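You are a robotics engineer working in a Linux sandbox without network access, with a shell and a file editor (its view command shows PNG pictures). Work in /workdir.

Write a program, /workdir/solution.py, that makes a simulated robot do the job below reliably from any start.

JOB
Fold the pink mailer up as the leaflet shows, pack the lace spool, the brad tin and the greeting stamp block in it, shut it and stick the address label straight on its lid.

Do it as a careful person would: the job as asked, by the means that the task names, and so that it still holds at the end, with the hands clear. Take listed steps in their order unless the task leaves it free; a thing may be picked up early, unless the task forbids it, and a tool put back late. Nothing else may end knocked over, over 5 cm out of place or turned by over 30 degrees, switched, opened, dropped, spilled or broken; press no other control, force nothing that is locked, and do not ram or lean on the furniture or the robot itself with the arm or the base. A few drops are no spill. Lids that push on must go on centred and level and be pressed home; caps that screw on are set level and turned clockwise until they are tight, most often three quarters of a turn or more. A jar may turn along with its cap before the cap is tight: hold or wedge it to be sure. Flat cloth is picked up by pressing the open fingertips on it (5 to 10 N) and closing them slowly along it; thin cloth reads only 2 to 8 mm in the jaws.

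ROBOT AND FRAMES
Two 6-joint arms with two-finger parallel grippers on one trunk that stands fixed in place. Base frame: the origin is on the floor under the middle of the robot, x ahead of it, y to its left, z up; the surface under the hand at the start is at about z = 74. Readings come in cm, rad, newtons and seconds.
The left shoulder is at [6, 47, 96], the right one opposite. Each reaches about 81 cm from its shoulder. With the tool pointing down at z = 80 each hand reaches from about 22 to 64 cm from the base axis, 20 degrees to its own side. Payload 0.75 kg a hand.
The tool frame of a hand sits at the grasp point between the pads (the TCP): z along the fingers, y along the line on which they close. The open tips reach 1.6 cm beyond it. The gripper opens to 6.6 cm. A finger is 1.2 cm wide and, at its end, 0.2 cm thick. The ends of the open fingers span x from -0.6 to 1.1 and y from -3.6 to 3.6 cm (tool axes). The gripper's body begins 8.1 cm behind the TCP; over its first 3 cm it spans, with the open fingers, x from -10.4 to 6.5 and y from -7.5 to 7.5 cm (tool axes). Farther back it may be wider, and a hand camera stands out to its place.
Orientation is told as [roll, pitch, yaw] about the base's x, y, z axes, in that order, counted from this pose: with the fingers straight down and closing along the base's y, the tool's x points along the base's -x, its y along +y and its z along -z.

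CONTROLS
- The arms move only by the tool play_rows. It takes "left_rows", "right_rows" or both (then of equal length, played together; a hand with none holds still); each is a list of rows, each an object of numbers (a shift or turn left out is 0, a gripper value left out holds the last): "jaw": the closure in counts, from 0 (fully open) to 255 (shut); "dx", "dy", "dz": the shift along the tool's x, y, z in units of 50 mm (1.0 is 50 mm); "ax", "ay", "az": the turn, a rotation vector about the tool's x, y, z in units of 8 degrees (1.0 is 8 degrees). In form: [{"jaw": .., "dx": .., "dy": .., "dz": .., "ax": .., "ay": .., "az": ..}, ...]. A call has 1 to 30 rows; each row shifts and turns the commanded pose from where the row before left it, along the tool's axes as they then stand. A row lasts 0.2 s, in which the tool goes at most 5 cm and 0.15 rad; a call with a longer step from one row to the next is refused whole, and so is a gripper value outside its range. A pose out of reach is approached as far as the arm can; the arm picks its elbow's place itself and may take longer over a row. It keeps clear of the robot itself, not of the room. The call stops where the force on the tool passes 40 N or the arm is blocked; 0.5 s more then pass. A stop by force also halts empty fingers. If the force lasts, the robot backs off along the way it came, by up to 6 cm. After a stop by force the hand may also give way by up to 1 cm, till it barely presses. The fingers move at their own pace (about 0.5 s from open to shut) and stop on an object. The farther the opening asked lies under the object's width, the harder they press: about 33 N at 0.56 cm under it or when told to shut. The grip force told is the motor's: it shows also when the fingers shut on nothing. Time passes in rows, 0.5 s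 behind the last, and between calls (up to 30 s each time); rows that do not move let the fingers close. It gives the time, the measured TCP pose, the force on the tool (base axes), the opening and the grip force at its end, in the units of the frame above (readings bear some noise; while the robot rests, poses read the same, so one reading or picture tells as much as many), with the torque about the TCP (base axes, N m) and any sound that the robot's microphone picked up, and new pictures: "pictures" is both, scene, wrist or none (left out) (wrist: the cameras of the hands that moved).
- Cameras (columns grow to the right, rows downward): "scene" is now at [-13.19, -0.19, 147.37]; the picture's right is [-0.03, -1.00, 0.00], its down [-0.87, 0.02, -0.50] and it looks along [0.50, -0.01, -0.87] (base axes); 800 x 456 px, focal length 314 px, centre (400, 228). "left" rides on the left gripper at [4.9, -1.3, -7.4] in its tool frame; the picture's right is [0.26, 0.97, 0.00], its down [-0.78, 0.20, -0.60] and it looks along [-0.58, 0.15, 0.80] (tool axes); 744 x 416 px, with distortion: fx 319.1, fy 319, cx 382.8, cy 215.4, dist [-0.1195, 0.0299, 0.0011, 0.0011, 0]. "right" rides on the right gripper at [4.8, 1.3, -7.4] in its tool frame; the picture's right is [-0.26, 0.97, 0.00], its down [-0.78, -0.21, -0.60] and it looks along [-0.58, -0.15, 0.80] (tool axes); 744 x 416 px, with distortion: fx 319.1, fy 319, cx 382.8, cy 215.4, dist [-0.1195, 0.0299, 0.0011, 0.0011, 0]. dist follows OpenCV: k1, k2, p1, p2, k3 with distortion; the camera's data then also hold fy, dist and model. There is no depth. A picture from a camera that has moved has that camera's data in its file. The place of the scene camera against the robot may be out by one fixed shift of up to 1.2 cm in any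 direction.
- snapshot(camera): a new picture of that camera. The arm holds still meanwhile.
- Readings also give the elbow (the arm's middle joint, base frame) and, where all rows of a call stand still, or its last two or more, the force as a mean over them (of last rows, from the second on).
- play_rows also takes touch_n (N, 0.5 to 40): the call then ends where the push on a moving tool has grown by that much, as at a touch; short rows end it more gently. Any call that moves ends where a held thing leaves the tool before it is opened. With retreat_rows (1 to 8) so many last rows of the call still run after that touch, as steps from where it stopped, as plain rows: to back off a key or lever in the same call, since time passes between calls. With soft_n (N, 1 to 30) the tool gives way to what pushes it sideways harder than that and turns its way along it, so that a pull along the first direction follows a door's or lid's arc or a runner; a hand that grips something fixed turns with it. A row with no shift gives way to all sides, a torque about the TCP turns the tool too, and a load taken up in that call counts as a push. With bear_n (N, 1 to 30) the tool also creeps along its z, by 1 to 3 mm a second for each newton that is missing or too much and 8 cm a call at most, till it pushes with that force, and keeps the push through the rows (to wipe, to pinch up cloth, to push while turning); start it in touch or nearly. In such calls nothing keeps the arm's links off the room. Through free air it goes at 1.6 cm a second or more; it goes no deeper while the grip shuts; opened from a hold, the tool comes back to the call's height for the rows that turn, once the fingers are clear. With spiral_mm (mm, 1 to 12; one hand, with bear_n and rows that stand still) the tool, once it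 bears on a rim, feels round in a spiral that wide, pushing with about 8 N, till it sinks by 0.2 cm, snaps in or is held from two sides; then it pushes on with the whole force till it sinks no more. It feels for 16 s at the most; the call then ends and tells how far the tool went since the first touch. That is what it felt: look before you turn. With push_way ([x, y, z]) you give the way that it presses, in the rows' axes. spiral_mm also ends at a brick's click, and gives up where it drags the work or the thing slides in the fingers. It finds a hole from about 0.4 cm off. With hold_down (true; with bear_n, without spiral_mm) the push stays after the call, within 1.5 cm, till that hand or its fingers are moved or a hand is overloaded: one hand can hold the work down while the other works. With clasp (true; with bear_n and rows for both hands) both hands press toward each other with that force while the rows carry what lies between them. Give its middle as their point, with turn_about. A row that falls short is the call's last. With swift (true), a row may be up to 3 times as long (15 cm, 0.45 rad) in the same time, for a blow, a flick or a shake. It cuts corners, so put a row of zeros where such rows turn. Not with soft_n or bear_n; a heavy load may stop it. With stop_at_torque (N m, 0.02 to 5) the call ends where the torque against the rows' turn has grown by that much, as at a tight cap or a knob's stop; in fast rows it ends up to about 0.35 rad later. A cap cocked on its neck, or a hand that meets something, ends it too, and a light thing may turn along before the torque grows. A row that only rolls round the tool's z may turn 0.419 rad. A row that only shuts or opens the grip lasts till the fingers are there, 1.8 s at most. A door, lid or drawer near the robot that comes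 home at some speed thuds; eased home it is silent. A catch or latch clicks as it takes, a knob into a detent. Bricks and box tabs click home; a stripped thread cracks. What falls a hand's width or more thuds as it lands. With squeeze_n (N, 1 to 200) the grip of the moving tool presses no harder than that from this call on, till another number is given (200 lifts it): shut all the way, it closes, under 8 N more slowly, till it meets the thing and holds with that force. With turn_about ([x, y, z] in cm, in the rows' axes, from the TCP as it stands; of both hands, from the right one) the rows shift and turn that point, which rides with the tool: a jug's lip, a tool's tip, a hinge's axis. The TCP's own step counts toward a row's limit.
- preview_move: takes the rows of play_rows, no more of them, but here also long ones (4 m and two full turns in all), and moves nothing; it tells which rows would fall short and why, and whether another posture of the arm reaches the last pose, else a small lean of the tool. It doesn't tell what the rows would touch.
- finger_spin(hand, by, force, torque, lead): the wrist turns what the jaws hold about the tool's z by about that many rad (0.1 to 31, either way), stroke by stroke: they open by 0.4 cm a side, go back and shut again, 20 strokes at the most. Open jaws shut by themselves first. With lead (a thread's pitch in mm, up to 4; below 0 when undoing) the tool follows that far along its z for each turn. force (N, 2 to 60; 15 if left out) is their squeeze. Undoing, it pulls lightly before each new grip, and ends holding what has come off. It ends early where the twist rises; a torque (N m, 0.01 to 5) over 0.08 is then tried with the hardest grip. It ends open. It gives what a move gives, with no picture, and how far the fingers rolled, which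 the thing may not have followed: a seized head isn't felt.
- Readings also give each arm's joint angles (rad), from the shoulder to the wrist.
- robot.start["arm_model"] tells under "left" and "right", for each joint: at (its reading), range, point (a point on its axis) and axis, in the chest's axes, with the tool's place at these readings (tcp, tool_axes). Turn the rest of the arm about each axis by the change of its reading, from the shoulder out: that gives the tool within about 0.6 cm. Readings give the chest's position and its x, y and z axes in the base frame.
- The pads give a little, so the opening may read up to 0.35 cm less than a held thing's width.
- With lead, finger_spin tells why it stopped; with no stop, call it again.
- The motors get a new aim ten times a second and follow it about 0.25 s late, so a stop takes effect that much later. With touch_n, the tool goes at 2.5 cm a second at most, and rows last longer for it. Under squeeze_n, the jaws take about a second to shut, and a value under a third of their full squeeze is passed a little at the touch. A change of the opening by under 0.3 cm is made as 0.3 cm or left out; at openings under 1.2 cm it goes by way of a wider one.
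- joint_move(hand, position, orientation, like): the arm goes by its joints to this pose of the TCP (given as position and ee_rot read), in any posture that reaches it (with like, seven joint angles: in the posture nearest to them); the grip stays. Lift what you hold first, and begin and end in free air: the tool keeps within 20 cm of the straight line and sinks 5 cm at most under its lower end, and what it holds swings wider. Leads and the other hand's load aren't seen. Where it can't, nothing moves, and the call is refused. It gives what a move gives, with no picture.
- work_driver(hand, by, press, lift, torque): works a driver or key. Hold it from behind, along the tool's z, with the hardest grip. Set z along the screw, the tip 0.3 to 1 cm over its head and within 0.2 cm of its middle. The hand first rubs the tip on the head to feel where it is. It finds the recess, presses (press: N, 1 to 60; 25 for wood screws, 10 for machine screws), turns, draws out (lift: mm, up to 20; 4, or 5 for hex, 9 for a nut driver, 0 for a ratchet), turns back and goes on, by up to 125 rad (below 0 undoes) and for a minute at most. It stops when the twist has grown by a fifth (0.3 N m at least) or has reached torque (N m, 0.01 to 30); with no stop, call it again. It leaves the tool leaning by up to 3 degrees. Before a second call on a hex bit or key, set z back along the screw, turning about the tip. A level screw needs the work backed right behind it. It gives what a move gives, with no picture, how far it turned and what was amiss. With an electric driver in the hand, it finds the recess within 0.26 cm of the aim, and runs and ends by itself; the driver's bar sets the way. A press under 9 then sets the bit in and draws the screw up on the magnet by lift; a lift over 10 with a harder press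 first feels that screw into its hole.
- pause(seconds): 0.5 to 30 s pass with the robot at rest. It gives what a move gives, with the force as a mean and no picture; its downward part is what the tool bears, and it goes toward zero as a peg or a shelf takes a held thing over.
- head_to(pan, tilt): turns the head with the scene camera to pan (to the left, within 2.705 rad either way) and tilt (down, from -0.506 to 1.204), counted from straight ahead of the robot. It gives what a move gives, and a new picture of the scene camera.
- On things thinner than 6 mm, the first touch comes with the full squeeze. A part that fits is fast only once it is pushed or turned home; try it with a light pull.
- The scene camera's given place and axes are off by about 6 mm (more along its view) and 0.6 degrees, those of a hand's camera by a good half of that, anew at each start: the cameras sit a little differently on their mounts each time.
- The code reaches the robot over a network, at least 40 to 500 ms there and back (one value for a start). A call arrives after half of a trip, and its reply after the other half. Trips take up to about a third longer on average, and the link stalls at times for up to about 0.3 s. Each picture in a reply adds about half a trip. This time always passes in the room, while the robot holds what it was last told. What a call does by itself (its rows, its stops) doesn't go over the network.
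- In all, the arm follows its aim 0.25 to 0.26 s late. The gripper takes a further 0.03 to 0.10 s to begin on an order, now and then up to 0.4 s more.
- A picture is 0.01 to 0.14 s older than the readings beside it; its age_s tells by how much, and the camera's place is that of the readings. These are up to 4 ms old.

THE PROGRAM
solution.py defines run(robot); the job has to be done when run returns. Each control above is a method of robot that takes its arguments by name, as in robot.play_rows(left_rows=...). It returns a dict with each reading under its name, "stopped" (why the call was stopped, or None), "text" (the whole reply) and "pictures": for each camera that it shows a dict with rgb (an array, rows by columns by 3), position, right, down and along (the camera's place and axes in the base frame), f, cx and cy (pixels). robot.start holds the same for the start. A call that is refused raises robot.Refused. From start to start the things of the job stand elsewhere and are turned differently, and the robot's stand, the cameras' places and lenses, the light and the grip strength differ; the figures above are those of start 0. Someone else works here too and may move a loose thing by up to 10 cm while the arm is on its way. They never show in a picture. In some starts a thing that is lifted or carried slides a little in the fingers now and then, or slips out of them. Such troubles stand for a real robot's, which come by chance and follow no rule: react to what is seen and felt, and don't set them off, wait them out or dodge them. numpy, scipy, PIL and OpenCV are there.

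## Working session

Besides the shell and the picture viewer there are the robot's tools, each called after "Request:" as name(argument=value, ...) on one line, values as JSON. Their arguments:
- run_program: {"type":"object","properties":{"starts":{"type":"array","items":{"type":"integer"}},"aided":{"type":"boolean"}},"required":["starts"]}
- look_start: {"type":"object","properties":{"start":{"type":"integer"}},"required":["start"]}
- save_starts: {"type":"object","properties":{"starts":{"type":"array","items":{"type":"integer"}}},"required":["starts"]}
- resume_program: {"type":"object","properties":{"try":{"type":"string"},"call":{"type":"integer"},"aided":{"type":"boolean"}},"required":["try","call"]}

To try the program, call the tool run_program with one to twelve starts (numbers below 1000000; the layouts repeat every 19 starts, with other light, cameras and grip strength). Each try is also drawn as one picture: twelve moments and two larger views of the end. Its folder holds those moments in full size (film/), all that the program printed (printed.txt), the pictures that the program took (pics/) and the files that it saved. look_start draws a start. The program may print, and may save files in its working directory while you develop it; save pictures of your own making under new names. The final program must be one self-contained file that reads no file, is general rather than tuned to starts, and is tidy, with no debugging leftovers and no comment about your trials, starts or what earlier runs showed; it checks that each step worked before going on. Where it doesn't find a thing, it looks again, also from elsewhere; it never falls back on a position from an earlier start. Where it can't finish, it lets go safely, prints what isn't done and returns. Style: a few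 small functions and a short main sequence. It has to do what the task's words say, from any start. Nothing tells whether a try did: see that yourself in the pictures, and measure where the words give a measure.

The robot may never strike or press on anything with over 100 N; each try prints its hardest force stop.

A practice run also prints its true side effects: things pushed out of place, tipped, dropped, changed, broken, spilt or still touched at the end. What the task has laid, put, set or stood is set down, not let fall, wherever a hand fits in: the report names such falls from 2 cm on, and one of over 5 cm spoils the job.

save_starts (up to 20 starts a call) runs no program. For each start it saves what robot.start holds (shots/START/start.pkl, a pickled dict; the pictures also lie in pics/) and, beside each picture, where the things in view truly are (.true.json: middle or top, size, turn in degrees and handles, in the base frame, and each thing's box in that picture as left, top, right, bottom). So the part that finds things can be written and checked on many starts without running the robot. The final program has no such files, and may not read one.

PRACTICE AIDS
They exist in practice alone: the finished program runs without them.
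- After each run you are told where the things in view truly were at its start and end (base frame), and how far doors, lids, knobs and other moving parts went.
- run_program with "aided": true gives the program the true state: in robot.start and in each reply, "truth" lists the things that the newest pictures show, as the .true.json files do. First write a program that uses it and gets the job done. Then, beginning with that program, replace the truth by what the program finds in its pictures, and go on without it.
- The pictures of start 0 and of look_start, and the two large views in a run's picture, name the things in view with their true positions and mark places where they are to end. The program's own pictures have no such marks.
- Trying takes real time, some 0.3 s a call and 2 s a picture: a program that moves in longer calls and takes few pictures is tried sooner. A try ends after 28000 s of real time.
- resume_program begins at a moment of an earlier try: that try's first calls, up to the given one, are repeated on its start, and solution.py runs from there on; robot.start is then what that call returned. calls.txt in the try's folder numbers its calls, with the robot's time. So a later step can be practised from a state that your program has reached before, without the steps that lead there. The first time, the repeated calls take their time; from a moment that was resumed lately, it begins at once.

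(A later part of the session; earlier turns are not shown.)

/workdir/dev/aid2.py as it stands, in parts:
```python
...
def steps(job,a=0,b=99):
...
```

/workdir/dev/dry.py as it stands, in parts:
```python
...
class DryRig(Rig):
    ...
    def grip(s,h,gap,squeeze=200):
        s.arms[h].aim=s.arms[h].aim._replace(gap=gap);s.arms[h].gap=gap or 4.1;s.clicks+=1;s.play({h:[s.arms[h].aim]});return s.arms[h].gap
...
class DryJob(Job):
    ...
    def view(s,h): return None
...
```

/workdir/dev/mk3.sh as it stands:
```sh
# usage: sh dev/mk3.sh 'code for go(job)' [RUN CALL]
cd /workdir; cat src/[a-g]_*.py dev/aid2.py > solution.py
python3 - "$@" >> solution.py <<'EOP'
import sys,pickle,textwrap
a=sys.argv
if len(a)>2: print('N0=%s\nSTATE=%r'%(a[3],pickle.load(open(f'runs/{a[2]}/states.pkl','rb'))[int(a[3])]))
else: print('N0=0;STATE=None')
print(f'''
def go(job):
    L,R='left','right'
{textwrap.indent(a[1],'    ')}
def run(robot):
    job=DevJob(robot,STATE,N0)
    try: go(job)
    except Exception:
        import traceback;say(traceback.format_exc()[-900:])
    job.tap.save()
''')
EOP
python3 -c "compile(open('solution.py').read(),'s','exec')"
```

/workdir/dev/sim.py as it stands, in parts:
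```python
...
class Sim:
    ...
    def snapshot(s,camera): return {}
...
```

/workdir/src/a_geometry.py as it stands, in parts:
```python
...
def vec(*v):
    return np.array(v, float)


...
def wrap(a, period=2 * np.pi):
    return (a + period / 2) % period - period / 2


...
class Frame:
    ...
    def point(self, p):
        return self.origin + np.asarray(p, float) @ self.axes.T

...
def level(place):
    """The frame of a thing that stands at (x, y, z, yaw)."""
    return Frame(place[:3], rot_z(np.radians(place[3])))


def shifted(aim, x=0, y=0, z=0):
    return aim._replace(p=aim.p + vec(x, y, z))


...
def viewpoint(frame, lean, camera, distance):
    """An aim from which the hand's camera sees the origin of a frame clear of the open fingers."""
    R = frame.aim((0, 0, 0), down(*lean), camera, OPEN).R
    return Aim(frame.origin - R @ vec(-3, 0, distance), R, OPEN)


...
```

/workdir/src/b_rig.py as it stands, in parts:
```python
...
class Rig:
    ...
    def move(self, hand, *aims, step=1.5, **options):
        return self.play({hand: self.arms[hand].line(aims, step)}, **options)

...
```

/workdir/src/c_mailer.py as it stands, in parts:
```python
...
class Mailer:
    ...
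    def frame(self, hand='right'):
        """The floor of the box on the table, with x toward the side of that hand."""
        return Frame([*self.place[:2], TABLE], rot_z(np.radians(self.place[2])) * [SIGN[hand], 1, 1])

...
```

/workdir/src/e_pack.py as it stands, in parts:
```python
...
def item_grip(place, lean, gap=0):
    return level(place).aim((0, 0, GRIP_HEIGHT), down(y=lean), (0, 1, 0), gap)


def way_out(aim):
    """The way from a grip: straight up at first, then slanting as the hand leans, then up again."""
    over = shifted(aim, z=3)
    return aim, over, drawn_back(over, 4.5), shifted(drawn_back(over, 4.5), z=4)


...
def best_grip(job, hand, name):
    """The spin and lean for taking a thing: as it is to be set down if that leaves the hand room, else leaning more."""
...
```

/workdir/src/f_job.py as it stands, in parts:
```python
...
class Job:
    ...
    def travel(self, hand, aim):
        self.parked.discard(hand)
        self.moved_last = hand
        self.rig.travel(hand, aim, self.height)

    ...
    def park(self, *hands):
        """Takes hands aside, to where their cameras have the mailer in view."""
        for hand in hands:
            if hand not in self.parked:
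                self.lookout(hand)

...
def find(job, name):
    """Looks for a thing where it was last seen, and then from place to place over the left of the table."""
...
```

```bash
cd /workdir && ls runs/084_start25 | tr '\n' ' '; grep -h "^== 1[0-2]" runs/084_start25/*.txt | head; cat > /tmp/go.txt <<'E'
def put(u,v,spin,lean):
    n='stamp block';job.height=13;find(job,n);lab=job.things['label'];k=job.things[n]
    new=level(lab).point((u,v,0));new[2]=k[2]
    a=item_grip((*k[:3],lab[3]+wrap(k[3]-lab[3],180)),lean,6.4);job.travel(L,way_out(a)[2]);job.rig.move(L,way_out(a)[1],free=True);job.rig.move(L,a,step=.5);job.rig.grip(L,0,squeeze=15)
    b=item_grip((*new,lab[3]+spin),lean,0)
    job.rig.move(L,shifted(a._replace(gap=0),z=.8),shifted(b,z=.8),shifted(b,z=.1),step=.5);job.rig.grip(L,5.5);job.rig.move(L,*way_out(b._replace(gap=5.5))[1:]);job.park(L)
    job.things[n]=vec(*new,lab[3]+spin);find(job,n)
    s,l=best_grip(job,L,n);say('TEST truth',job.tap.things[n],job.tap.things['label'],'grip',s,l)
job.park(L,R)
put(-4.0,-5.2,0,35)
steps(job,11,12)
job.rig.robot.snapshot(camera='left');find(job,'label');say('TEST after',job.tap.things['stamp block'],job.tap.things['label'])
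steps(job,12,14)
job.travel(L,viewpoint(level((*job.box.frame().point((0,0,0)),0)),(0,20),(0,1,0),22));job.view(L);say('TEST end',job.tap.things)
E
```

```text
calls.txt film film.png log.pkl looks.pkl out.txt pics printed.txt solution.py states.pkl == 10 the right side from call 236
== 11 packing the stamp block from call 269
== 12 packing the brad tin from call 297
```

```bash
cd /workdir && sh dev/mk3.sh "$(cat /tmp/go.txt)" 084_start25 269
```

```text
(no output)
```

Request:
resume_program(try="084_start25", call=269, aided=true)

```text
start 25: the program ran to its end; ended at 788 s after 81 calls; force stops 0; side effects: none; picture: runs/099_start25/film.png
truly, at the start (base frame, cm): pink mailer middle [27.6, -1.4, 74.1], turned -75.0 degrees; lace spool middle [26.2, 35.4, 75.3], turned 85.0 degrees; pink mailer inside top [28.0, -1.3, 74.3], turned -75.0 degrees; brad tin middle [25.5, 26.0, 75.3], turned -95.0 degrees; greeting stamp block middle [30.8, 30.3, 75.3], turned -95.0 degrees; address label middle [37.7, 29.8, 82.0], turned -95.0 degrees; pink mailer left outer wall middle [24.4, 10.7, 74.1], turned to -0.0 degrees (shut 90.0, open 0.0); pink mailer left back ear middle [33.1, 11.9, 74.1], turned to 0.0 degrees (shut 90.0, open 0.0); pink mailer back wall middle [36.1, 0.9, 74.1], turned to -0.0 degrees (shut 90.0, open 0.0); brick chimney middle [40.5, 41.5, 75.7], turned -82.0 degrees; pink mailer left wall top middle [23.5, 14.1, 74.1], turned to 0.0 degrees (shut 90.0, open 0.0); little street lamp middle [47.0, 43.0, 77.8], turned 90.0 degrees; little shop counter middle [41.0, 49.5, 75.7], turned -85.0 degrees; pink mailer front wall middle [19.1, -3.6, 74.1], turned to 0.0 degrees (shut 90.0, open 0.0); pink mailer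 left inner wall middle [22.7, 17.4, 74.1], turned to 0.0 degrees (shut 90.0, open 0.0); label feeder middle [41.7, 29.5, 78.2], turned -95.0 degrees
truly, at the end (base frame, cm): pink mailer middle [42.8, 8.7, 82.4], turned -12.0 degrees; lace spool middle [26.2, 35.4, 75.3], turned 85.0 degrees; pink mailer inside top [42.7, 8.3, 82.6], turned -12.0 degrees; brad tin middle [25.5, 26.0, 75.3], turned -95.0 degrees; greeting stamp block middle [30.8, 30.3, 75.3], turned -95.0 degrees; address label middle [37.7, 29.8, 82.0], turned -95.0 degrees; label feeder middle [41.7, 29.5, 78.2], turned -95.0 degrees; pink mailer back wall middle [41.6, 2.9, 85.2], turned to 89.9 degrees (shut 90.0, open 0.0); pink mailer right lid wing middle [50.4, -6.2, 80.2], turned to 0.1 degrees (shut 90.0, open 0.0); pink mailer left inner wall middle [33.8, 7.9, 80.5], turned to 90.9 degrees (shut 90.0, open 0.0); pink mailer left outer wall middle [33.1, 8.1, 80.5], turned to 89.6 degrees (shut 90.0, open 0.0); pink mailer lid middle [40.1, -4.0, 80.3], turned to -0.9 degrees (shut 90.0, open 0.0); pink mailer tuck flap middle [38.7, -10.7, 75.7], turned to -1.5 degrees (shut 90.0, open 0.0); pink mailer left front ear middle [33.8, 9.9, 78.1], turned to 89.5 degrees (shut 90.0, open 0.0); brown project board middle [35.6, 29.9, 74.2], turned -95.0 degrees; pink mailer right back ear middle [50.7, 2.6, 83.2], turned to 89.5 degrees (shut 90.0, open 0.0)
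truly, parts that move: pink mailer left outer wall turns from 90 (shut) to 0 (open) degrees: -0 at the start, -0 to 90.4 on the way, 89.6 at the end; pink mailer left back ear turns from 90 (shut) to 0 (open) degrees: 0 at the start, 0 to 155.6 on the way, 89.5 at the end; pink mailer back wall turns from 90 (shut) to 0 (open) degrees: -0 at the start, -0 to 89.9 on the way, 89.9 at the end; pink mailer left wall top turns from 90 (shut) to 0 (open) degrees: 0 at the start, 0 to 98.6 on the way, 88.5 at the end; pink mailer front wall turns from 90 (shut) to 0 (open) degrees: 0 at the start, 0 to 156.3 on the way, 89.9 at the end; pink mailer left inner wall turns from 90 (shut) to 0 (open) degrees: 0 at the start, 0 to 110.3 on the way, 90.9 at the end; pink mailer left lid wing turns from 90 (shut) to 0 (open) degrees: 0 at the start, -0.3 to 0.1 on the way, -0.3 at the end; pink mailer lid turns from 90 (shut) to 0 (open) degrees: -0 at the start, -0.9 to -0 on the way, -0.9 at the end
packing the stamp block: the mailer does not look as it should
packing the stamp block: the mailer does not look as it should
packing the stamp block: the mailer does not look as it should
packing the stamp block: the mailer does not look as it should
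NOT DONE packing the stamp block
packing the brad tin: the mailer does not look as it should
packing the brad tin: the mailer does not look as it should
packing the brad tin: the mailer does not look as it should
packing the brad tin: the mailer does not look as it should
NOT DONE packing the brad tin
```

```bash
cd /workdir && cp dev/final_098.py solution.py; d=$(ls -d runs/099* | tail -1); grep -h "TEST\|^==\|!!\|Error\|Trace" $d/out.txt | cut -c1-400
```

```text
TEST truth [ 30.8   30.3   74.45 -95.  ] [ 37.7  29.8  82.  -95. ] grip 85.0 -10.0
== 11 packing the stamp block from call 284
!! packing the stamp block: the mailer does not look as it should
!! packing the stamp block: the mailer does not look as it should
!! packing the stamp block: the mailer does not look as it should
!! packing the stamp block: the mailer does not look as it should
!! NOT DONE packing the stamp block
TEST after [ 30.8   30.3   74.45 -95.  ] [ 37.7  29.8  82.  -95. ]
== 12 packing the brad tin from call 311
!! packing the brad tin: the mailer does not look as it should
!! packing the brad tin: the mailer does not look as it should
!! packing the brad tin: the mailer does not look as it should
!! packing the brad tin: the mailer does not look as it should
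!! NOT DONE packing the brad tin
Traceback (most recent call last):
```

```bash
cd /workdir; sed -i 's/^job.park(L,R)$/job.height=13;place_box(job)/' /tmp/go.txt && sh dev/mk3.sh "$(cat /tmp/go.txt)" 084_start25 269
```

```text
(no output)
```

Request:
resume_program(try="084_start25", call=269, aided=true)

```text
start 25: the program ran to its end; ended at 825 s after 80 calls; force stops 0; side effects: none; picture: runs/100_start25/film.png
truly, at the start (base frame, cm): pink mailer middle [27.6, -1.4, 74.1], turned -75.0 degrees; lace spool middle [26.2, 35.4, 75.3], turned 85.0 degrees; pink mailer inside top [28.0, -1.3, 74.3], turned -75.0 degrees; brad tin middle [25.5, 26.0, 75.3], turned -95.0 degrees; greeting stamp block middle [30.8, 30.3, 75.3], turned -95.0 degrees; address label middle [37.7, 29.8, 82.0], turned -95.0 degrees; pink mailer left outer wall middle [24.4, 10.7, 74.1], turned to -0.0 degrees (shut 90.0, open 0.0); pink mailer left back ear middle [33.1, 11.9, 74.1], turned to 0.0 degrees (shut 90.0, open 0.0); pink mailer back wall middle [36.1, 0.9, 74.1], turned to -0.0 degrees (shut 90.0, open 0.0); brick chimney middle [40.5, 41.5, 75.7], turned -82.0 degrees; pink mailer left wall top middle [23.5, 14.1, 74.1], turned to 0.0 degrees (shut 90.0, open 0.0); little street lamp middle [47.0, 43.0, 77.8], turned 90.0 degrees; little shop counter middle [41.0, 49.5, 75.7], turned -85.0 degrees; pink mailer front wall middle [19.1, -3.6, 74.1], turned to 0.0 degrees (shut 90.0, open 0.0); pink mailer left inner wall middle [22.7, 17.4, 74.1], turned to 0.0 degrees (shut 90.0, open 0.0); label feeder middle [41.7, 29.5, 78.2], turned -95.0 degrees
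truly, at the end (base frame, cm): pink mailer middle [38.1, 0.8, 74.1], turned -91.0 degrees; lace spool middle [39.5, 4.3, 75.1], turned -170.0 degrees; pink mailer inside top [38.5, 0.8, 74.3], turned -91.0 degrees; brad tin middle [38.8, -2.8, 75.1], turned 154.0 degrees; greeting stamp block middle [36.0, 1.0, 75.1], turned 89.0 degrees; address label middle [37.7, 29.8, 82.0], turned -95.0 degrees; label feeder middle [41.7, 29.5, 78.2], turned -95.0 degrees; brown project board middle [35.6, 29.9, 74.2], turned -95.0 degrees; pink mailer right lid wing middle [43.6, -9.9, 86.0], turned to 0.0 degrees (shut 90.0, open 0.0); pink mailer left lid wing middle [44.1, 11.1, 86.0], turned to 0.0 degrees (shut 90.0, open 0.0); pink mailer left wall top middle [38.4, 9.8, 80.5], turned to 88.6 degrees (shut 90.0, open 0.0); pink mailer right wall top middle [37.9, -8.3, 80.5], turned to 82.1 degrees (shut 90.0, open 0.0); brick chimney middle [40.5, 41.5, 75.7], turned -82.0 degrees; pink mailer left front ear middle [35.2, 9.8, 77.2], turned to 89.5 degrees (shut 90.0, open 0.0); pink mailer left inner wall middle [38.4, 9.4, 77.4], turned to 90.8 degrees (shut 90.0, open 0.0); pink mailer left back ear middle [41.5, 9.7, 77.2], turned to 89.5 degrees (shut 90.0, open 0.0)
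truly, parts that move: pink mailer left outer wall turns from 90 (shut) to 0 (open) degrees: -0 at the start, -0 to 90 on the way, 89.6 at the end; pink mailer left back ear turns from 90 (shut) to 0 (open) degrees: 0 at the start, 0 to 89.6 on the way, 89.5 at the end; pink mailer back wall turns from 90 (shut) to 0 (open) degrees: -0 at the start, -0 to 89.6 on the way, 89.6 at the end; pink mailer left wall top turns from 90 (shut) to 0 (open) degrees: 0 at the start, 0 to 89.6 on the way, 88.6 at the end; pink mailer front wall turns from 90 (shut) to 0 (open) degrees: 0 at the start, 0 to 89.6 on the way, 89.6 at the end; pink mailer left inner wall turns from 90 (shut) to 0 (open) degrees: 0 at the start, 0 to 90.8 on the way, 90.8 at the end; pink mailer left front ear turns from 90 (shut) to 0 (open) degrees: 89.6 at the start, 89.5 to 89.6 on the way, 89.5 at the end; pink mailer left lid wing turns from 90 (shut) to 0 (open) degrees: 0 at the start, 0 to 0 on the way, 0 at the end
```

```bash
cd /workdir && cp dev/final_098.py solution.py; d=$(ls -d runs/1[0-9][0-9]_start25 | tail -1); echo $d; grep -h "TEST\|^==\|!!\|Error\|Trace" $d/out.txt | cut -c1-420
```

```text
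runs/100_start25
TEST truth [ 30.8   30.3   74.45 -95.  ] [ 37.7  29.8  82.  -95. ] grip 85.0 -10.0
== 11 packing the stamp block from call 293
== end at call 313
TEST after [36.1   0.6  74.25 90.  ] [ 37.7  29.8  82.  -95. ]
== 12 packing the brad tin from call 316
== 13 packing the lace spool from call 332
== end at call 349
Traceback (most recent call last):
```

```bash
cd /workdir && sed -n '1,/^== 11/p' runs/100_start25/out.txt | tail -22 | cut -c1-170; tail -6 runs/100_start25/out.txt | cut -c1-200
```

```text
273 place_box.release l [8.7 -2.3 3.3] e[-0.3 0.2 0.3] F[1 -2 -3] w0.8/31 |  
274 release.grip l [8.7 -2.2 3.4] e[-0.3 0.3 0.4] F[1 -1 -3] w3.3 |  
275 place_box.release l [9.1 -2.3 10] e[0 0.2 0] F[0 0 -4] w3.3 |  
276 tr l [22 0 19.2] e[0 0 0.2] F[-4 5 0] w6.6 |  
277 tr r [21.8 -0.2 18.6] e[-0.2 -0.2 -0.4] F[2 -4 0] w6.6 |  
  279 look lr a0.93 [0.1 -0.6 -0.6] 
280 tr l [33.3 -9.7 23.6] e[0.1 0.1 0.2] F[-3 3 0] w6.6 |  
  281 glance stamp block [0.5 -0.5 0 180.5]
282 tr l [30.2 -10.2 7.5] e[0.1 -0.1 -0.1] F[-1 0 2] w6.6 |  
283 _run_module_as_main.put l [30.1 -9.8 6.9] e[0.2 -2.3 2.9] F[2 -3 1] w6.6 |   left hand out of reach, approached as far as the arm can: row 1 (row 1: the arm would mee
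284 _run_module_as_main.put l [30.1 -9.8 6.9] e[0.2 -2.3 5.9] F[2 -1 0] w6.6 |   left hand out of reach, approached as far as the arm can: row 1 (row 1: the arm would mee
285 put.grip l [30.2 -9.8 6.8] e[0 0.1 -0.1] F[2 0 1] w0.0 |  
286 _run_module_as_main.put l [30.2 -9.8 6.8] e[-3.5 -4.2 5.7] F[1 0 0] w0.0 |   left hand out of reach, approached as far as the arm can: row 1 (row 1: the arm would mee
287 put.grip l [30.1 -9.8 6.8] e[0 0 0] F[1 0 1] w5.5 |  
288 _run_module_as_main.put l [30.1 -9.7 6.8] e[-3.7 -1.6 -4.8] F[1 0 1] w5.5 |   left hand out of reach, approached as far as the arm can: row 1 (row 1: the arm would me
289 tr l [29.8 -9.5 13.5] e[-0.4 0.2 0] F[0 1 -4] w5.5 |  
290 travel.restate |  
291 tr l [22.1 -0.6 18.5] e[-0.1 0.1 -0.5] F[2 -4 0] w6.6 |  
292 tr l [36.9 -5.5 23.5] e[0 0.1 0.1] F[-2 5 0] w6.6 |  
  293 glance stamp block [0.4 -0.6 0 180]
TEST truth [ 30.8   30.3   74.45 -95.  ] [ 37.7  29.8  82.  -95. ] grip 85.0 -10.0
== 11 packing the stamp block from call 293
    if not self.play({hand: path}, free=True):
           ~~~~~~~~~^^^^^^^^^^^^^^^^^^^^^^^^^
  File "solution.py", line 336, in play
    raise Failed('a place is out of reach')
<run_path>.Failed: a place is out of reach
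```

```bash
cd /workdir && sed -i 's/lab\[3\]+wrap(k\[3\]-lab\[3\],180)),lean/lab[3]+180+wrap(k[3]-lab[3],180)),lean/; s/^put(-4.0,-5.2,0,35)/put(-4.0,-5.4,180,-25)/; /^steps(job,12,14)/d; $d' /tmp/go.txt && sh dev/mk3.sh "$(cat /tmp/go.txt)" 084_start25 269
```

```text
(no output)
```

Request:
resume_program(try="084_start25", call=269, aided=true)

```text
start 25: the program ran to its end; ended at 746 s after 45 calls; force stops 0; side effects: none; picture: runs/101_start25/film.png
truly, at the start (base frame, cm): pink mailer middle [27.6, -1.4, 74.1], turned -75.0 degrees; lace spool middle [26.2, 35.4, 75.3], turned 85.0 degrees; pink mailer inside top [28.0, -1.3, 74.3], turned -75.0 degrees; brad tin middle [25.5, 26.0, 75.3], turned -95.0 degrees; greeting stamp block middle [30.8, 30.3, 75.3], turned -95.0 degrees; address label middle [37.7, 29.8, 82.0], turned -95.0 degrees; pink mailer left outer wall middle [24.4, 10.7, 74.1], turned to -0.0 degrees (shut 90.0, open 0.0); pink mailer left back ear middle [33.1, 11.9, 74.1], turned to 0.0 degrees (shut 90.0, open 0.0); pink mailer back wall middle [36.1, 0.9, 74.1], turned to -0.0 degrees (shut 90.0, open 0.0); brick chimney middle [40.5, 41.5, 75.7], turned -82.0 degrees; pink mailer left wall top middle [23.5, 14.1, 74.1], turned to 0.0 degrees (shut 90.0, open 0.0); little street lamp middle [47.0, 43.0, 77.8], turned 90.0 degrees; little shop counter middle [41.0, 49.5, 75.7], turned -85.0 degrees; pink mailer front wall middle [19.1, -3.6, 74.1], turned to 0.0 degrees (shut 90.0, open 0.0); pink mailer left inner wall middle [22.7, 17.4, 74.1], turned to 0.0 degrees (shut 90.0, open 0.0); label feeder middle [41.7, 29.5, 78.2], turned -95.0 degrees
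truly, at the end (base frame, cm): pink mailer middle [38.3, 0.5, 74.1], turned -90.0 degrees; lace spool middle [26.3, 35.2, 75.3], turned 86.0 degrees; pink mailer inside top [38.7, 0.4, 74.3], turned -90.0 degrees; brad tin middle [25.6, 25.8, 75.3], turned -94.0 degrees; greeting stamp block middle [36.8, 1.0, 75.1], turned 90.0 degrees; address label middle [37.8, 29.6, 82.0], turned -94.0 degrees; pink mailer right lid wing middle [44.0, -10.1, 86.0], turned to 0.0 degrees (shut 90.0, open 0.0); pink mailer right wall top middle [38.3, -8.6, 80.5], turned to 82.1 degrees (shut 90.0, open 0.0); pink mailer right outer wall middle [38.3, -8.9, 77.3], turned to 89.6 degrees (shut 90.0, open 0.0); pink mailer right inner wall middle [38.3, -8.2, 77.4], turned to 97.2 degrees (shut 90.0, open 0.0); pink mailer right front ear middle [35.1, -8.5, 77.2], turned to 89.5 degrees (shut 90.0, open 0.0); pink mailer right back ear middle [41.5, -8.6, 77.2], turned to 89.5 degrees (shut 90.0, open 0.0); label feeder middle [41.8, 29.3, 78.2], turned -94.0 degrees; pink mailer tuck flap middle [44.2, 0.4, 94.2], turned to -0.0 degrees (shut 90.0, open 0.0); pink mailer lid middle [44.1, 0.4, 85.9], turned to -0.0 degrees (shut 90.0, open 0.0); brick chimney middle [40.5, 41.5, 75.7], turned -82.0 degrees
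truly, parts that move: pink mailer left outer wall turns from 90 (shut) to 0 (open) degrees: -0 at the start, -0 to 90 on the way, 89.6 at the end; pink mailer left back ear turns from 90 (shut) to 0 (open) degrees: 0 at the start, 0 to 89.6 on the way, 89.5 at the end; pink mailer back wall turns from 90 (shut) to 0 (open) degrees: -0 at the start, -0 to 89.5 on the way, 89.5 at the end; pink mailer left wall top turns from 90 (shut) to 0 (open) degrees: 0 at the start, 0 to 89.6 on the way, 88.5 at the end; pink mailer front wall turns from 90 (shut) to 0 (open) degrees: 0 at the start, 0 to 89.6 on the way, 89.6 at the end; pink mailer left inner wall turns from 90 (shut) to 0 (open) degrees: 0 at the start, 0 to 90.8 on the way, 90.8 at the end; pink mailer left front ear turns from 90 (shut) to 0 (open) degrees: 89.6 at the start, 89.5 to 89.6 on the way, 89.5 at the end; pink mailer left lid wing turns from 90 (shut) to 0 (open) degrees: 0 at the start, 0 to 0 on the way, 0 at the end
```

```bash
cd /workdir && cp dev/final_098.py solution.py; d=$(ls -d runs/1[0-9][0-9]_start25 | tail -1); echo $d; sed -n '/^TEST truth/,$p' $d/out.txt | grep -v " look \| tr [lr] " | cut -c1-150
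```

```text
runs/101_start25
TEST truth [ 32.2   34.    74.45 -95.  ] [ 37.7  29.6  82.  -94. ] grip 85.5 -25.0
== 11 packing the stamp block from call 291
  294 glance stamp block [0.4 -0.6 0 180.5]
  296 glance brad tin [0.3 -0.5 0 94]
  298 glance lace spool [0.4 -0.5 0 -86]
  300 glance stamp block [0.5 -0.4 0 178.5]
301 pack.pick l [33.6 -6.6 3.7] e[0 -0.1 -0.2] F[1 -2 2] w6.6 |  
302 pack.pick l [33.6 -6.4 0.9] e[0 0.1 0] F[1 -6 10] w6.6 |  
303 pick.grip l [33.5 -6 1] e[-0.1 0.5 0] F[1 -1 4] w4.3/14 |  
304 pack.pick l [33.7 -8.1 12.2] e[0 0.2 0.2] F[0 -1 -3] w4.3/13 |  block[30.2 34.5 85.8 -96]t1 
307 pack.stow l [0.2 -2 10.1] e[0.2 0.1 0] F[7 -5 -1] w4.3/12 |  block[36.4 0.9 84 90]t31 
308 pack.stow l [0.2 -2 2.4] e[0.2 0 0.2] F[-1 1 1] w4.3/13 |  block[36.3 0.8 76.2 90]t31 
309 pack.stow l [0.3 -2.2 1] e[0.3 -0.1 -0.2] F[3 -3 1] w4.3/13 |  block[36.2 1 74.9 90]t30 
310 stow.grip l [0.3 -2.2 0.9] e[0.3 -0.1 -0.2] F[4 -3 1] w5.4 |  block[36.8 1 74.2 90]t0 
311 pack.stow l [26.1 -1.7 13.5] e[0.1 0.3 0.4] F[-4 5 -1] w5.4 |  
== end at call 311
  314 glance label [0.4 -0.7 0 359.5]
TEST after [36.8   1.   74.25 90.  ] [ 37.8  29.6  82.  -94. ]
```

```bash
cd /workdir && cat src/[a-h]_*.py | cmp - solution.py && cmp solution.py dev/final_098.py && echo final
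```

```text
final
```

Request:
run_program(starts=[77,78,80,81,84,85,91,94,95,101,106,109])

```text
start 77: the program ran to its end; ended at 1158 s after 448 calls; force stops 0; side effects: none; picture: runs/102_start77/film.png
truly, at the start (base frame, cm): pink mailer middle [33.2, -6.1, 74.1], turned -127.0 degrees; lace spool middle [30.2, 33.8, 75.3], turned 86.0 degrees; pink mailer inside top [33.5, -6.4, 74.3], turned -127.0 degrees; brad tin middle [29.5, 24.4, 75.3], turned -94.0 degrees; greeting stamp block middle [34.8, 28.7, 75.3], turned -94.0 degrees; address label middle [41.7, 28.2, 82.0], turned -94.0 degrees; brick chimney middle [45.5, 41.5, 75.7], turned -82.0 degrees; little shop counter middle [46.0, 49.5, 75.7], turned -85.0 degrees; little street lamp middle [52.0, 43.0, 77.8], turned 90.0 degrees; little dress form middle [46.0, 57.0, 77.5], turned 90.0 degrees; label feeder middle [45.7, 27.9, 78.2], turned -94.0 degrees; brown project board middle [39.6, 28.4, 74.2], turned -94.0 degrees; little rose pot middle [52.5, 50.8, 75.6], turned 90.0 degrees; pink mailer front wall middle [26.2, -0.8, 74.1], turned to 0.0 degrees (shut 90.0, open 0.0); little rose pot middle [52.5, 57.0, 75.6], turned 90.0 degrees; pink mailer left front ear middle [33.3, 8.3, 74.1], turned to -0.0 degrees (shut 90.0, open 0.0)
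truly, at the end (base frame, cm): address label middle [37.7, -2.1, 80.4], turned -90.0 degrees; pink mailer right wall top middle [37.4, -9.2, 80.5], turned to 89.8 degrees (shut 90.0, open 0.0); label feeder middle [45.8, 27.9, 78.2], turned -94.0 degrees; pink mailer left wall top middle [37.3, 8.8, 80.5], turned to 87.4 degrees (shut 90.0, open 0.0); pink mailer right outer wall middle [37.4, -9.6, 77.3], turned to 89.6 degrees (shut 90.0, open 0.0); brown project board middle [39.8, 28.3, 74.2], turned -94.0 degrees; pink mailer left outer wall middle [37.3, 9.1, 77.3], turned to 89.6 degrees (shut 90.0, open 0.0); pink mailer right inner wall middle [37.4, -8.8, 77.4], turned to 89.5 degrees (shut 90.0, open 0.0); pink mailer right lid wing middle [37.5, -7.9, 77.9], turned to 102.9 degrees (shut 90.0, open 0.0); pink mailer left inner wall middle [37.3, 8.4, 77.4], turned to 91.9 degrees (shut 90.0, open 0.0); pink mailer left lid wing middle [37.5, 7.5, 78.0], turned to 102.9 degrees (shut 90.0, open 0.0); pink t-shirt middle [45.8, -40.4, 77.3], its own corners (two of the hem, then the upper outer ends) [[43.4, -43.3, 74.1], [44.4, -37.4, 74.1], [42.8, -31.5, 74.1], [50.4, -45.0, 74.1]], the middle of its top edge [47.2, -37.7, 80.0], 19% lying open; pink mailer lid middle [37.4, -0.2, 80.2], turned to 91.5 degrees (shut 90.0, open 0.0); brick chimney middle [45.5, 41.5, 75.7], turned -82.0 degrees; pink mailer back wall middle [43.0, -0.2, 77.3], turned to 90.9 degrees (shut 90.0, open 0.0); pink mailer tuck flap middle [32.0, -0.2, 77.2], turned to 88.1 degrees (shut 90.0, open 0.0)
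truly, parts that move: pink mailer front wall turns from 90 (shut) to 0 (open) degrees: 0 at the start, 0 to 156.1 on the way, 89.4 at the end; pink mailer left front ear turns from 90 (shut) to 0 (open) degrees: -0 at the start, -62.4 to 151.6 on the way, 89.5 at the end; pink mailer left inner wall turns from 90 (shut) to 0 (open) degrees: 0 at the start, 0 to 110.3 on the way, 91.9 at the end; pink mailer left wall top turns from 90 (shut) to 0 (open) degrees: 0 at the start, 0 to 98.2 on the way, 87.4 at the end; pink mailer left outer wall turns from 90 (shut) to 0 (open) degrees: -0 at the start, -0 to 90.4 on the way, 89.6 at the end; pink mailer left back ear turns from 90 (shut) to 0 (open) degrees: 0 at the start, 0 to 157.1 on the way, 89.5 at the end; pink mailer right front ear turns from 90 (shut) to 0 (open) degrees: -0 at the start, -62.4 to 149.4 on the way, 89.5 at the end; pink mailer right lid wing turns from 90 (shut) to 0 (open) degrees: 0 at the start, -11.1 to 172 on the way, 102.9 at the end
The mailer is folded, packed, shut and labelled.

start 78: the program ran to its end; ended at 1177 s after 494 calls; force stops 0; side effects: none; picture: runs/102_start78/film.png
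truly, at the start (base frame, cm): pink mailer middle [28.0, -4.6, 74.1], turned -65.0 degrees; lace spool middle [35.7, 33.5, 75.3], turned 82.0 degrees; pink mailer inside top [28.3, -4.4, 74.3], turned -65.0 degrees; brad tin middle [34.3, 24.2, 75.3], turned -98.0 degrees; greeting stamp block middle [40.0, 28.2, 75.3], turned -98.0 degrees; address label middle [46.7, 27.2, 82.0], turned -98.0 degrees; pink mailer left outer wall middle [22.7, 6.8, 74.1], turned to -0.0 degrees (shut 90.0, open 0.0); pink mailer left back ear middle [31.0, 9.5, 74.1], turned to 0.0 degrees (shut 90.0, open 0.0); pink mailer back wall middle [36.0, -0.9, 74.1], turned to -0.0 degrees (shut 90.0, open 0.0); pink mailer left wall top middle [21.3, 9.9, 74.1], turned to 0.0 degrees (shut 90.0, open 0.0); pink mailer left inner wall middle [19.8, 13.0, 74.1], turned to 0.0 degrees (shut 90.0, open 0.0); pink mailer front wall middle [20.0, -8.3, 74.1], turned to 0.0 degrees (shut 90.0, open 0.0); pink mailer left lid wing middle [39.4, 12.3, 74.1], turned to 0.0 degrees (shut 90.0, open 0.0); pink mailer lid middle [43.8, 2.7, 74.1], turned to -0.0 degrees (shut 90.0, open 0.0); pink mailer right back ear middle [40.6, -11.4, 74.1], turned to 0.0 degrees (shut 90.0, open 0.0); pink mailer right outer wall middle [33.2, -15.9, 74.1], turned to -0.0 degrees (shut 90.0, open 0.0)
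truly, at the end (base frame, cm): address label middle [38.7, -1.4, 80.4], turned -88.0 degrees; pink mailer left wall top middle [38.7, 9.2, 80.5], turned to 81.7 degrees (shut 90.0, open 0.0); pink mailer right wall top middle [38.9, -8.8, 80.5], turned to 84.9 degrees (shut 90.0, open 0.0); label feeder middle [50.7, 26.6, 78.2], turned -98.0 degrees; pink mailer left outer wall middle [38.7, 9.6, 77.3], turned to 89.6 degrees (shut 90.0, open 0.0); pink mailer right outer wall middle [38.9, -9.1, 77.3], turned to 89.6 degrees (shut 90.0, open 0.0); pink mailer left inner wall middle [38.7, 8.9, 77.5], turned to 97.6 degrees (shut 90.0, open 0.0); pink mailer left lid wing middle [38.8, 7.9, 78.0], turned to 103.0 degrees (shut 90.0, open 0.0); pink mailer right inner wall middle [38.9, -8.4, 77.4], turned to 94.4 degrees (shut 90.0, open 0.0); brown project board middle [44.6, 27.5, 74.2], turned -98.0 degrees; pink mailer right lid wing middle [39.0, -7.5, 77.9], turned to 102.9 degrees (shut 90.0, open 0.0); pink t-shirt middle [45.8, -40.4, 77.3], its own corners (two of the hem, then the upper outer ends) [[43.4, -43.3, 74.1], [44.5, -37.4, 74.1], [42.9, -31.5, 74.1], [50.4, -45.0, 74.1]], the middle of its top edge [47.2, -37.7, 80.0], 19% lying open; pink mailer lid middle [38.9, 0.2, 80.2], turned to 91.5 degrees (shut 90.0, open 0.0); brick chimney middle [45.5, 41.5, 75.7], turned -82.0 degrees; pink mailer front wall middle [33.1, 0.1, 77.3], turned to 89.4 degrees (shut 90.0, open 0.0); pink mailer tuck flap middle [33.4, 0.1, 77.2], turned to 88.1 degrees (shut 90.0, open 0.0)
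truly, parts that move: pink mailer left outer wall turns from 90 (shut) to 0 (open) degrees: -0 at the start, -0 to 90.4 on the way, 89.6 at the end; pink mailer left back ear turns from 90 (shut) to 0 (open) degrees: 0 at the start, 0 to 154.8 on the way, 89.5 at the end; pink mailer back wall turns from 90 (shut) to 0 (open) degrees: -0 at the start, -0 to 91.2 on the way, 90.9 at the end; pink mailer left wall top turns from 90 (shut) to 0 (open) degrees: 0 at the start, 0 to 98.2 on the way, 81.7 at the end; pink mailer left inner wall turns from 90 (shut) to 0 (open) degrees: 0 at the start, 0 to 110.9 on the way, 97.6 at the end; pink mailer front wall turns from 90 (shut) to 0 (open) degrees: 0 at the start, 0 to 152.3 on the way, 89.4 at the end; pink mailer left lid wing turns from 90 (shut) to 0 (open) degrees: 0 at the start, 0 to 172 on the way, 103 at the end; pink mailer lid turns from 90 (shut) to 0 (open) degrees: -0 at the start, -1.3 to 91.5 on the way, 91.5 at the end
packing the brad tin: the brad tin has slipped from the fingers
the label: the label has stayed on the feeder
The mailer is folded, packed, shut and labelled.

start 80: the program ran to its end; ended at 1226 s after 482 calls; force stops 3, the hardest at 55 N; side effects: none; picture: runs/102_start80/film.png
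truly, at the start (base frame, cm): pink mailer middle [31.7, -9.6, 74.1], turned -78.0 degrees; lace spool middle [23.6, 29.9, 75.3], turned 92.0 degrees; pink mailer inside top [32.1, -9.5, 74.3], turned -78.0 degrees; brad tin middle [23.9, 20.5, 75.3], turned -88.0 degrees; greeting stamp block middle [28.7, 25.4, 75.3], turned -88.0 degrees; address label middle [35.6, 25.6, 82.0], turned -88.0 degrees; label feeder middle [39.6, 25.8, 78.2], turned -88.0 degrees; brick chimney middle [40.5, 36.5, 75.7], turned -82.0 degrees; brown project board middle [33.5, 25.6, 74.2], turned -88.0 degrees; little street lamp middle [47.0, 38.0, 77.8], turned 90.0 degrees; little shop counter middle [41.0, 44.5, 75.7], turned -85.0 degrees; pink mailer back wall middle [40.3, -7.8, 74.1], turned to -0.0 degrees (shut 90.0, open 0.0); pink mailer left back ear middle [37.8, 3.4, 74.1], turned to 0.0 degrees (shut 90.0, open 0.0); pink mailer left outer wall middle [29.2, 2.7, 74.1], turned to -0.0 degrees (shut 90.0, open 0.0); pink mailer left wall top middle [28.4, 6.1, 74.1], turned to 0.0 degrees (shut 90.0, open 0.0); pink mailer front wall middle [23.1, -11.3, 74.1], turned to 0.0 degrees (shut 90.0, open 0.0)
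truly, at the end (base frame, cm): address label middle [37.4, -1.3, 80.4], turned -88.0 degrees; label feeder middle [39.5, 25.7, 78.2], turned -88.0 degrees; pink mailer left wall top middle [37.4, 9.9, 80.5], turned to 85.6 degrees (shut 90.0, open 0.0); pink mailer right wall top middle [37.4, -8.1, 80.5], turned to 88.3 degrees (shut 90.0, open 0.0); pink mailer left outer wall middle [37.4, 10.2, 77.3], turned to 89.6 degrees (shut 90.0, open 0.0); brown project board middle [33.4, 25.5, 74.2], turned -88.0 degrees; pink mailer left inner wall middle [37.4, 9.5, 77.4], turned to 93.7 degrees (shut 90.0, open 0.0); pink mailer left lid wing middle [37.6, 8.6, 78.0], turned to 103.0 degrees (shut 90.0, open 0.0); pink mailer right outer wall middle [37.4, -8.5, 77.3], turned to 89.6 degrees (shut 90.0, open 0.0); pink mailer right inner wall middle [37.4, -7.8, 77.4], turned to 91.1 degrees (shut 90.0, open 0.0); pink mailer right lid wing middle [37.5, -6.8, 77.9], turned to 102.9 degrees (shut 90.0, open 0.0); brick chimney middle [40.5, 36.5, 75.7], turned -82.0 degrees; little street lamp middle [47.0, 38.0, 77.8], turned 90.0 degrees; pink mailer lid middle [37.5, 0.9, 80.2], turned to 91.5 degrees (shut 90.0, open 0.0); pink mailer back wall middle [43.0, 0.9, 77.3], turned to 90.9 degrees (shut 90.0, open 0.0); pink t-shirt middle [40.8, -45.4, 77.3], its own corners (two of the hem, then the upper outer ends) [[38.4, -48.3, 74.1], [39.4, -42.4, 74.1], [37.8, -36.5, 74.1], [45.4, -50.0, 74.1]], the middle of its top edge [42.2, -42.7, 80.0], 19% lying open
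truly, parts that move: pink mailer back wall turns from 90 (shut) to 0 (open) degrees: -0 at the start, -0 to 91.2 on the way, 90.9 at the end; pink mailer left back ear turns from 90 (shut) to 0 (open) degrees: 0 at the start, 0 to 152 on the way, 89.5 at the end; pink mailer left outer wall turns from 90 (shut) to 0 (open) degrees: -0 at the start, -0 to 90.4 on the way, 89.6 at the end; pink mailer left wall top turns from 90 (shut) to 0 (open) degrees: 0 at the start, 0 to 98.2 on the way, 85.6 at the end; pink mailer front wall turns from 90 (shut) to 0 (open) degrees: 0 at the start, 0 to 155.3 on the way, 89.4 at the end; pink mailer left inner wall turns from 90 (shut) to 0 (open) degrees: 0 at the start, 0 to 109.6 on the way, 93.7 at the end; pink mailer left lid wing turns from 90 (shut) to 0 (open) degrees: 0 at the start, 0 to 172 on the way, 103 at the end; pink mailer right inner wall turns from 90 (shut) to 0 (open) degrees: 0 at the start, 0 to 109.4 on the way, 91.1 at the end
packing the brad tin: the fingers missed the brad tin
The mailer is folded, packed, shut and labelled.

start 81: the program ran to its end; ended at 1053 s after 463 calls; force stops 0; side effects: none; picture: runs/102_start81/film.png
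truly, at the start (base frame, cm): pink mailer middle [28.7, -3.7, 74.1], turned -118.0 degrees; lace spool middle [31.9, 34.3, 75.3], turned 80.0 degrees; pink mailer inside top [29.1, -3.9, 74.3], turned -118.0 degrees; brad tin middle [30.2, 25.0, 75.3], turned -100.0 degrees; greeting stamp block middle [36.0, 28.8, 75.3], turned -100.0 degrees; address label middle [42.7, 27.6, 82.0], turned -100.0 degrees; pink mailer back wall middle [36.5, -7.9, 74.1], turned to -0.0 degrees (shut 90.0, open 0.0); pink mailer left back ear middle [41.8, 2.3, 74.1], turned to 0.0 degrees (shut 90.0, open 0.0); pink mailer left outer wall middle [34.7, 7.3, 74.1], turned to -0.0 degrees (shut 90.0, open 0.0); pink mailer left wall top middle [36.3, 10.3, 74.1], turned to 0.0 degrees (shut 90.0, open 0.0); pink mailer left lid wing middle [49.1, -2.8, 74.1], turned to 0.0 degrees (shut 90.0, open 0.0); pink mailer front wall middle [21.0, 0.5, 74.1], turned to 0.0 degrees (shut 90.0, open 0.0); pink mailer left front ear middle [26.6, 10.5, 74.1], turned to -0.0 degrees (shut 90.0, open 0.0); pink mailer lid middle [44.1, -12.0, 74.1], turned to -0.0 degrees (shut 90.0, open 0.0); pink mailer left inner wall middle [38.0, 13.4, 74.1], turned to 0.0 degrees (shut 90.0, open 0.0); pink mailer right back ear middle [30.9, -18.0, 74.1], turned to 0.0 degrees (shut 90.0, open 0.0)
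truly, at the end (base frame, cm): address label middle [37.8, -1.3, 80.4], turned -89.0 degrees; label feeder middle [46.7, 26.9, 78.2], turned -100.0 degrees; pink mailer left wall top middle [37.5, 9.6, 80.5], turned to 81.6 degrees (shut 90.0, open 0.0); pink mailer right wall top middle [37.6, -8.4, 80.5], turned to 88.2 degrees (shut 90.0, open 0.0); brown project board middle [40.7, 27.9, 74.2], turned -100.0 degrees; pink mailer left outer wall middle [37.5, 10.0, 77.3], turned to 89.6 degrees (shut 90.0, open 0.0); pink mailer right outer wall middle [37.6, -8.7, 77.3], turned to 89.6 degrees (shut 90.0, open 0.0); pink mailer left inner wall middle [37.5, 9.2, 77.5], turned to 97.7 degrees (shut 90.0, open 0.0); pink mailer right inner wall middle [37.6, -8.0, 77.4], turned to 91.1 degrees (shut 90.0, open 0.0); pink mailer left lid wing middle [37.6, 8.3, 78.0], turned to 102.9 degrees (shut 90.0, open 0.0); pink mailer right lid wing middle [37.7, -7.1, 77.9], turned to 102.8 degrees (shut 90.0, open 0.0); pink t-shirt middle [45.8, -40.4, 77.3], its own corners (two of the hem, then the upper outer ends) [[43.4, -43.3, 74.1], [44.5, -37.4, 74.1], [42.8, -31.5, 74.1], [50.4, -45.0, 74.1]], the middle of its top edge [47.2, -37.7, 80.0], 19% lying open; pink mailer lid middle [37.6, 0.6, 80.2], turned to 91.5 degrees (shut 90.0, open 0.0); brick chimney middle [45.5, 41.5, 75.7], turned -82.0 degrees; pink mailer back wall middle [43.1, 0.6, 77.3], turned to 90.9 degrees (shut 90.0, open 0.0); pink mailer tuck flap middle [32.2, 0.6, 77.2], turned to 88.1 degrees (shut 90.0, open 0.0)
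truly, parts that move: pink mailer back wall turns from 90 (shut) to 0 (open) degrees: -0 at the start, -0 to 91.2 on the way, 90.9 at the end; pink mailer left back ear turns from 90 (shut) to 0 (open) degrees: 0 at the start, 0 to 152.6 on the way, 89.5 at the end; pink mailer left outer wall turns from 90 (shut) to 0 (open) degrees: -0 at the start, -0 to 90.4 on the way, 89.6 at the end; pink mailer left wall top turns from 90 (shut) to 0 (open) degrees: 0 at the start, 0 to 98.4 on the way, 81.6 at the end; pink mailer left lid wing turns from 90 (shut) to 0 (open) degrees: 0 at the start, 0 to 172 on the way, 102.9 at the end; pink mailer front wall turns from 90 (shut) to 0 (open) degrees: 0 at the start, 0 to 156.1 on the way, 89.4 at the end; pink mailer left front ear turns from 90 (shut) to 0 (open) degrees: -0 at the start, -62.6 to 149.1 on the way, 89.5 at the end; pink mailer lid turns from 90 (shut) to 0 (open) degrees: -0 at the start, -0.6 to 91.5 on the way, 91.5 at the end
The mailer is folded, packed, shut and labelled.

start 84: the program ran to its end; ended at 1094 s after 467 calls; force stops 2, the hardest at 53 N; side effects: none; picture: runs/102_start84/film.png
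truly, at the start (base frame, cm): pink mailer middle [26.3, -1.1, 74.1], turned -110.0 degrees; lace spool middle [30.7, 39.5, 75.3], turned 84.0 degrees; pink mailer inside top [26.7, -1.3, 74.3], turned -110.0 degrees; brad tin middle [29.7, 30.1, 75.3], turned -96.0 degrees; greeting stamp block middle [35.2, 34.2, 75.3], turned -96.0 degrees; address label middle [42.0, 33.5, 82.0], turned -96.0 degrees; pink mailer back wall middle [34.6, -4.1, 74.1], turned to -0.0 degrees (shut 90.0, open 0.0); pink mailer left back ear middle [38.4, 6.7, 74.1], turned to 0.0 degrees (shut 90.0, open 0.0); pink mailer lid middle [42.7, -7.1, 74.1], turned to -0.0 degrees (shut 90.0, open 0.0); pink mailer left outer wall middle [30.6, 10.6, 74.1], turned to -0.0 degrees (shut 90.0, open 0.0); pink mailer left lid wing middle [46.4, 2.8, 74.1], turned to 0.0 degrees (shut 90.0, open 0.0); pink mailer left wall top middle [31.8, 13.9, 74.1], turned to 0.0 degrees (shut 90.0, open 0.0); pink mailer right back ear middle [30.6, -14.9, 74.1], turned to 0.0 degrees (shut 90.0, open 0.0); pink mailer left inner wall middle [33.0, 17.1, 74.1], turned to 0.0 degrees (shut 90.0, open 0.0); pink mailer front wall middle [18.1, 1.9, 74.1], turned to 0.0 degrees (shut 90.0, open 0.0); pink mailer left front ear middle [22.1, 12.6, 74.1], turned to -0.0 degrees (shut 90.0, open 0.0)
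truly, at the end (base frame, cm): pink mailer middle [40.0, 0.5, 74.1], turned -85.0 degrees; lace spool middle [41.1, 4.0, 75.1], turned 17.0 degrees; pink mailer inside top [40.4, 0.5, 74.3], turned -85.0 degrees; brad tin middle [41.5, -3.3, 75.1], turned 154.0 degrees; greeting stamp block middle [37.9, 0.3, 75.1], turned -85.0 degrees; address label middle [42.0, 33.5, 82.0], turned -96.0 degrees; pink mailer left lid wing middle [44.6, 11.4, 86.0], turned to 0.0 degrees (shut 90.0, open 0.0); pink mailer right lid wing middle [46.4, -9.5, 86.0], turned to 0.1 degrees (shut 90.0, open 0.0); pink mailer left wall top middle [39.2, 9.5, 80.5], turned to 81.6 degrees (shut 90.0, open 0.0); pink mailer right wall top middle [40.8, -8.5, 80.5], turned to 81.5 degrees (shut 90.0, open 0.0); label feeder middle [46.0, 33.0, 78.2], turned -96.0 degrees; pink mailer left outer wall middle [39.2, 9.8, 77.3], turned to 89.6 degrees (shut 90.0, open 0.0); pink t-shirt middle [40.9, -35.6, 77.1], its own corners (two of the hem, then the upper outer ends) [[38.4, -38.3, 74.1], [39.4, -32.4, 74.1], [38.2, -23.2, 75.7], [45.4, -40.0, 74.1]], the middle of its top edge [42.4, -33.9, 79.9], 20% lying open; pink mailer left inner wall middle [39.3, 9.1, 77.5], turned to 97.7 degrees (shut 90.0, open 0.0); pink mailer left front ear middle [36.1, 9.2, 77.2], turned to 89.5 degrees (shut 90.0, open 0.0); pink mailer right front ear middle [37.6, -8.8, 77.2], turned to 89.5 degrees (shut 90.0, open 0.0)
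truly, parts that move: pink mailer back wall turns from 90 (shut) to 0 (open) degrees: -0 at the start, -0 to 90.7 on the way, 90.5 at the end; pink mailer left back ear turns from 90 (shut) to 0 (open) degrees: 0 at the start, 0 to 149.2 on the way, 89.5 at the end; pink mailer lid turns from 90 (shut) to 0 (open) degrees: -0 at the start, -1.9 to 6.6 on the way, 0.1 at the end; pink mailer left outer wall turns from 90 (shut) to 0 (open) degrees: -0 at the start, -0 to 90.3 on the way, 89.6 at the end; pink mailer left lid wing turns from 90 (shut) to 0 (open) degrees: 0 at the start, 0 to 0.1 on the way, 0 at the end; pink mailer left wall top turns from 90 (shut) to 0 (open) degrees: 0 at the start, 0 to 98 on the way, 81.6 at the end; pink mailer right back ear turns from 90 (shut) to 0 (open) degrees: 0 at the start, -0.1 to 153.3 on the way, 89.5 at the end; pink mailer left inner wall turns from 90 (shut) to 0 (open) degrees: 0 at the start, 0 to 107.3 on the way, 97.7 at the end
the tuck flap: the tuck flap springs back too far
the tuck flap: the tuck flap springs back too far
the tuck flap: the tuck flap springs back too far
the tuck flap: the tuck flap springs back too far
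Not done: the tuck flap, the right wing, the left wing, shutting the lid, the label, pressing the label on

start 85: the program ran to its end; ended at 1220 s after 494 calls; force stops 0; side effects: none; picture: runs/102_start85/film.png
truly, at the start (base frame, cm): pink mailer middle [30.3, -11.5, 74.1], turned -107.0 degrees; lace spool middle [37.8, 30.4, 75.3], turned 90.0 degrees; pink mailer inside top [30.7, -11.6, 74.3], turned -107.0 degrees; brad tin middle [37.8, 21.0, 75.3], turned -90.0 degrees; greeting stamp block middle [42.8, 25.8, 75.3], turned -90.0 degrees; address label middle [49.6, 25.8, 82.0], turned -90.0 degrees; pink mailer left front ear middle [25.4, 2.1, 74.1], turned to -0.0 degrees (shut 90.0, open 0.0); pink mailer left outer wall middle [34.0, 0.5, 74.1], turned to -0.0 degrees (shut 90.0, open 0.0); pink mailer front wall middle [21.9, -8.9, 74.1], turned to -0.0 degrees (shut 90.0, open 0.0); pink mailer left wall top middle [35.0, 3.8, 74.1], turned to 0.0 degrees (shut 90.0, open 0.0); pink mailer left inner wall middle [36.0, 7.1, 74.1], turned to 0.0 degrees (shut 90.0, open 0.0); pink mailer left back ear middle [42.0, -3.0, 74.1], turned to 0.0 degrees (shut 90.0, open 0.0); label feeder middle [53.7, 25.8, 78.2], turned -90.0 degrees; pink mailer back wall middle [38.7, -14.1, 74.1], turned to -0.0 degrees (shut 90.0, open 0.0); brown project board middle [47.6, 25.8, 74.2], turned -90.0 degrees; brick chimney middle [50.5, 36.5, 75.7], turned -82.0 degrees
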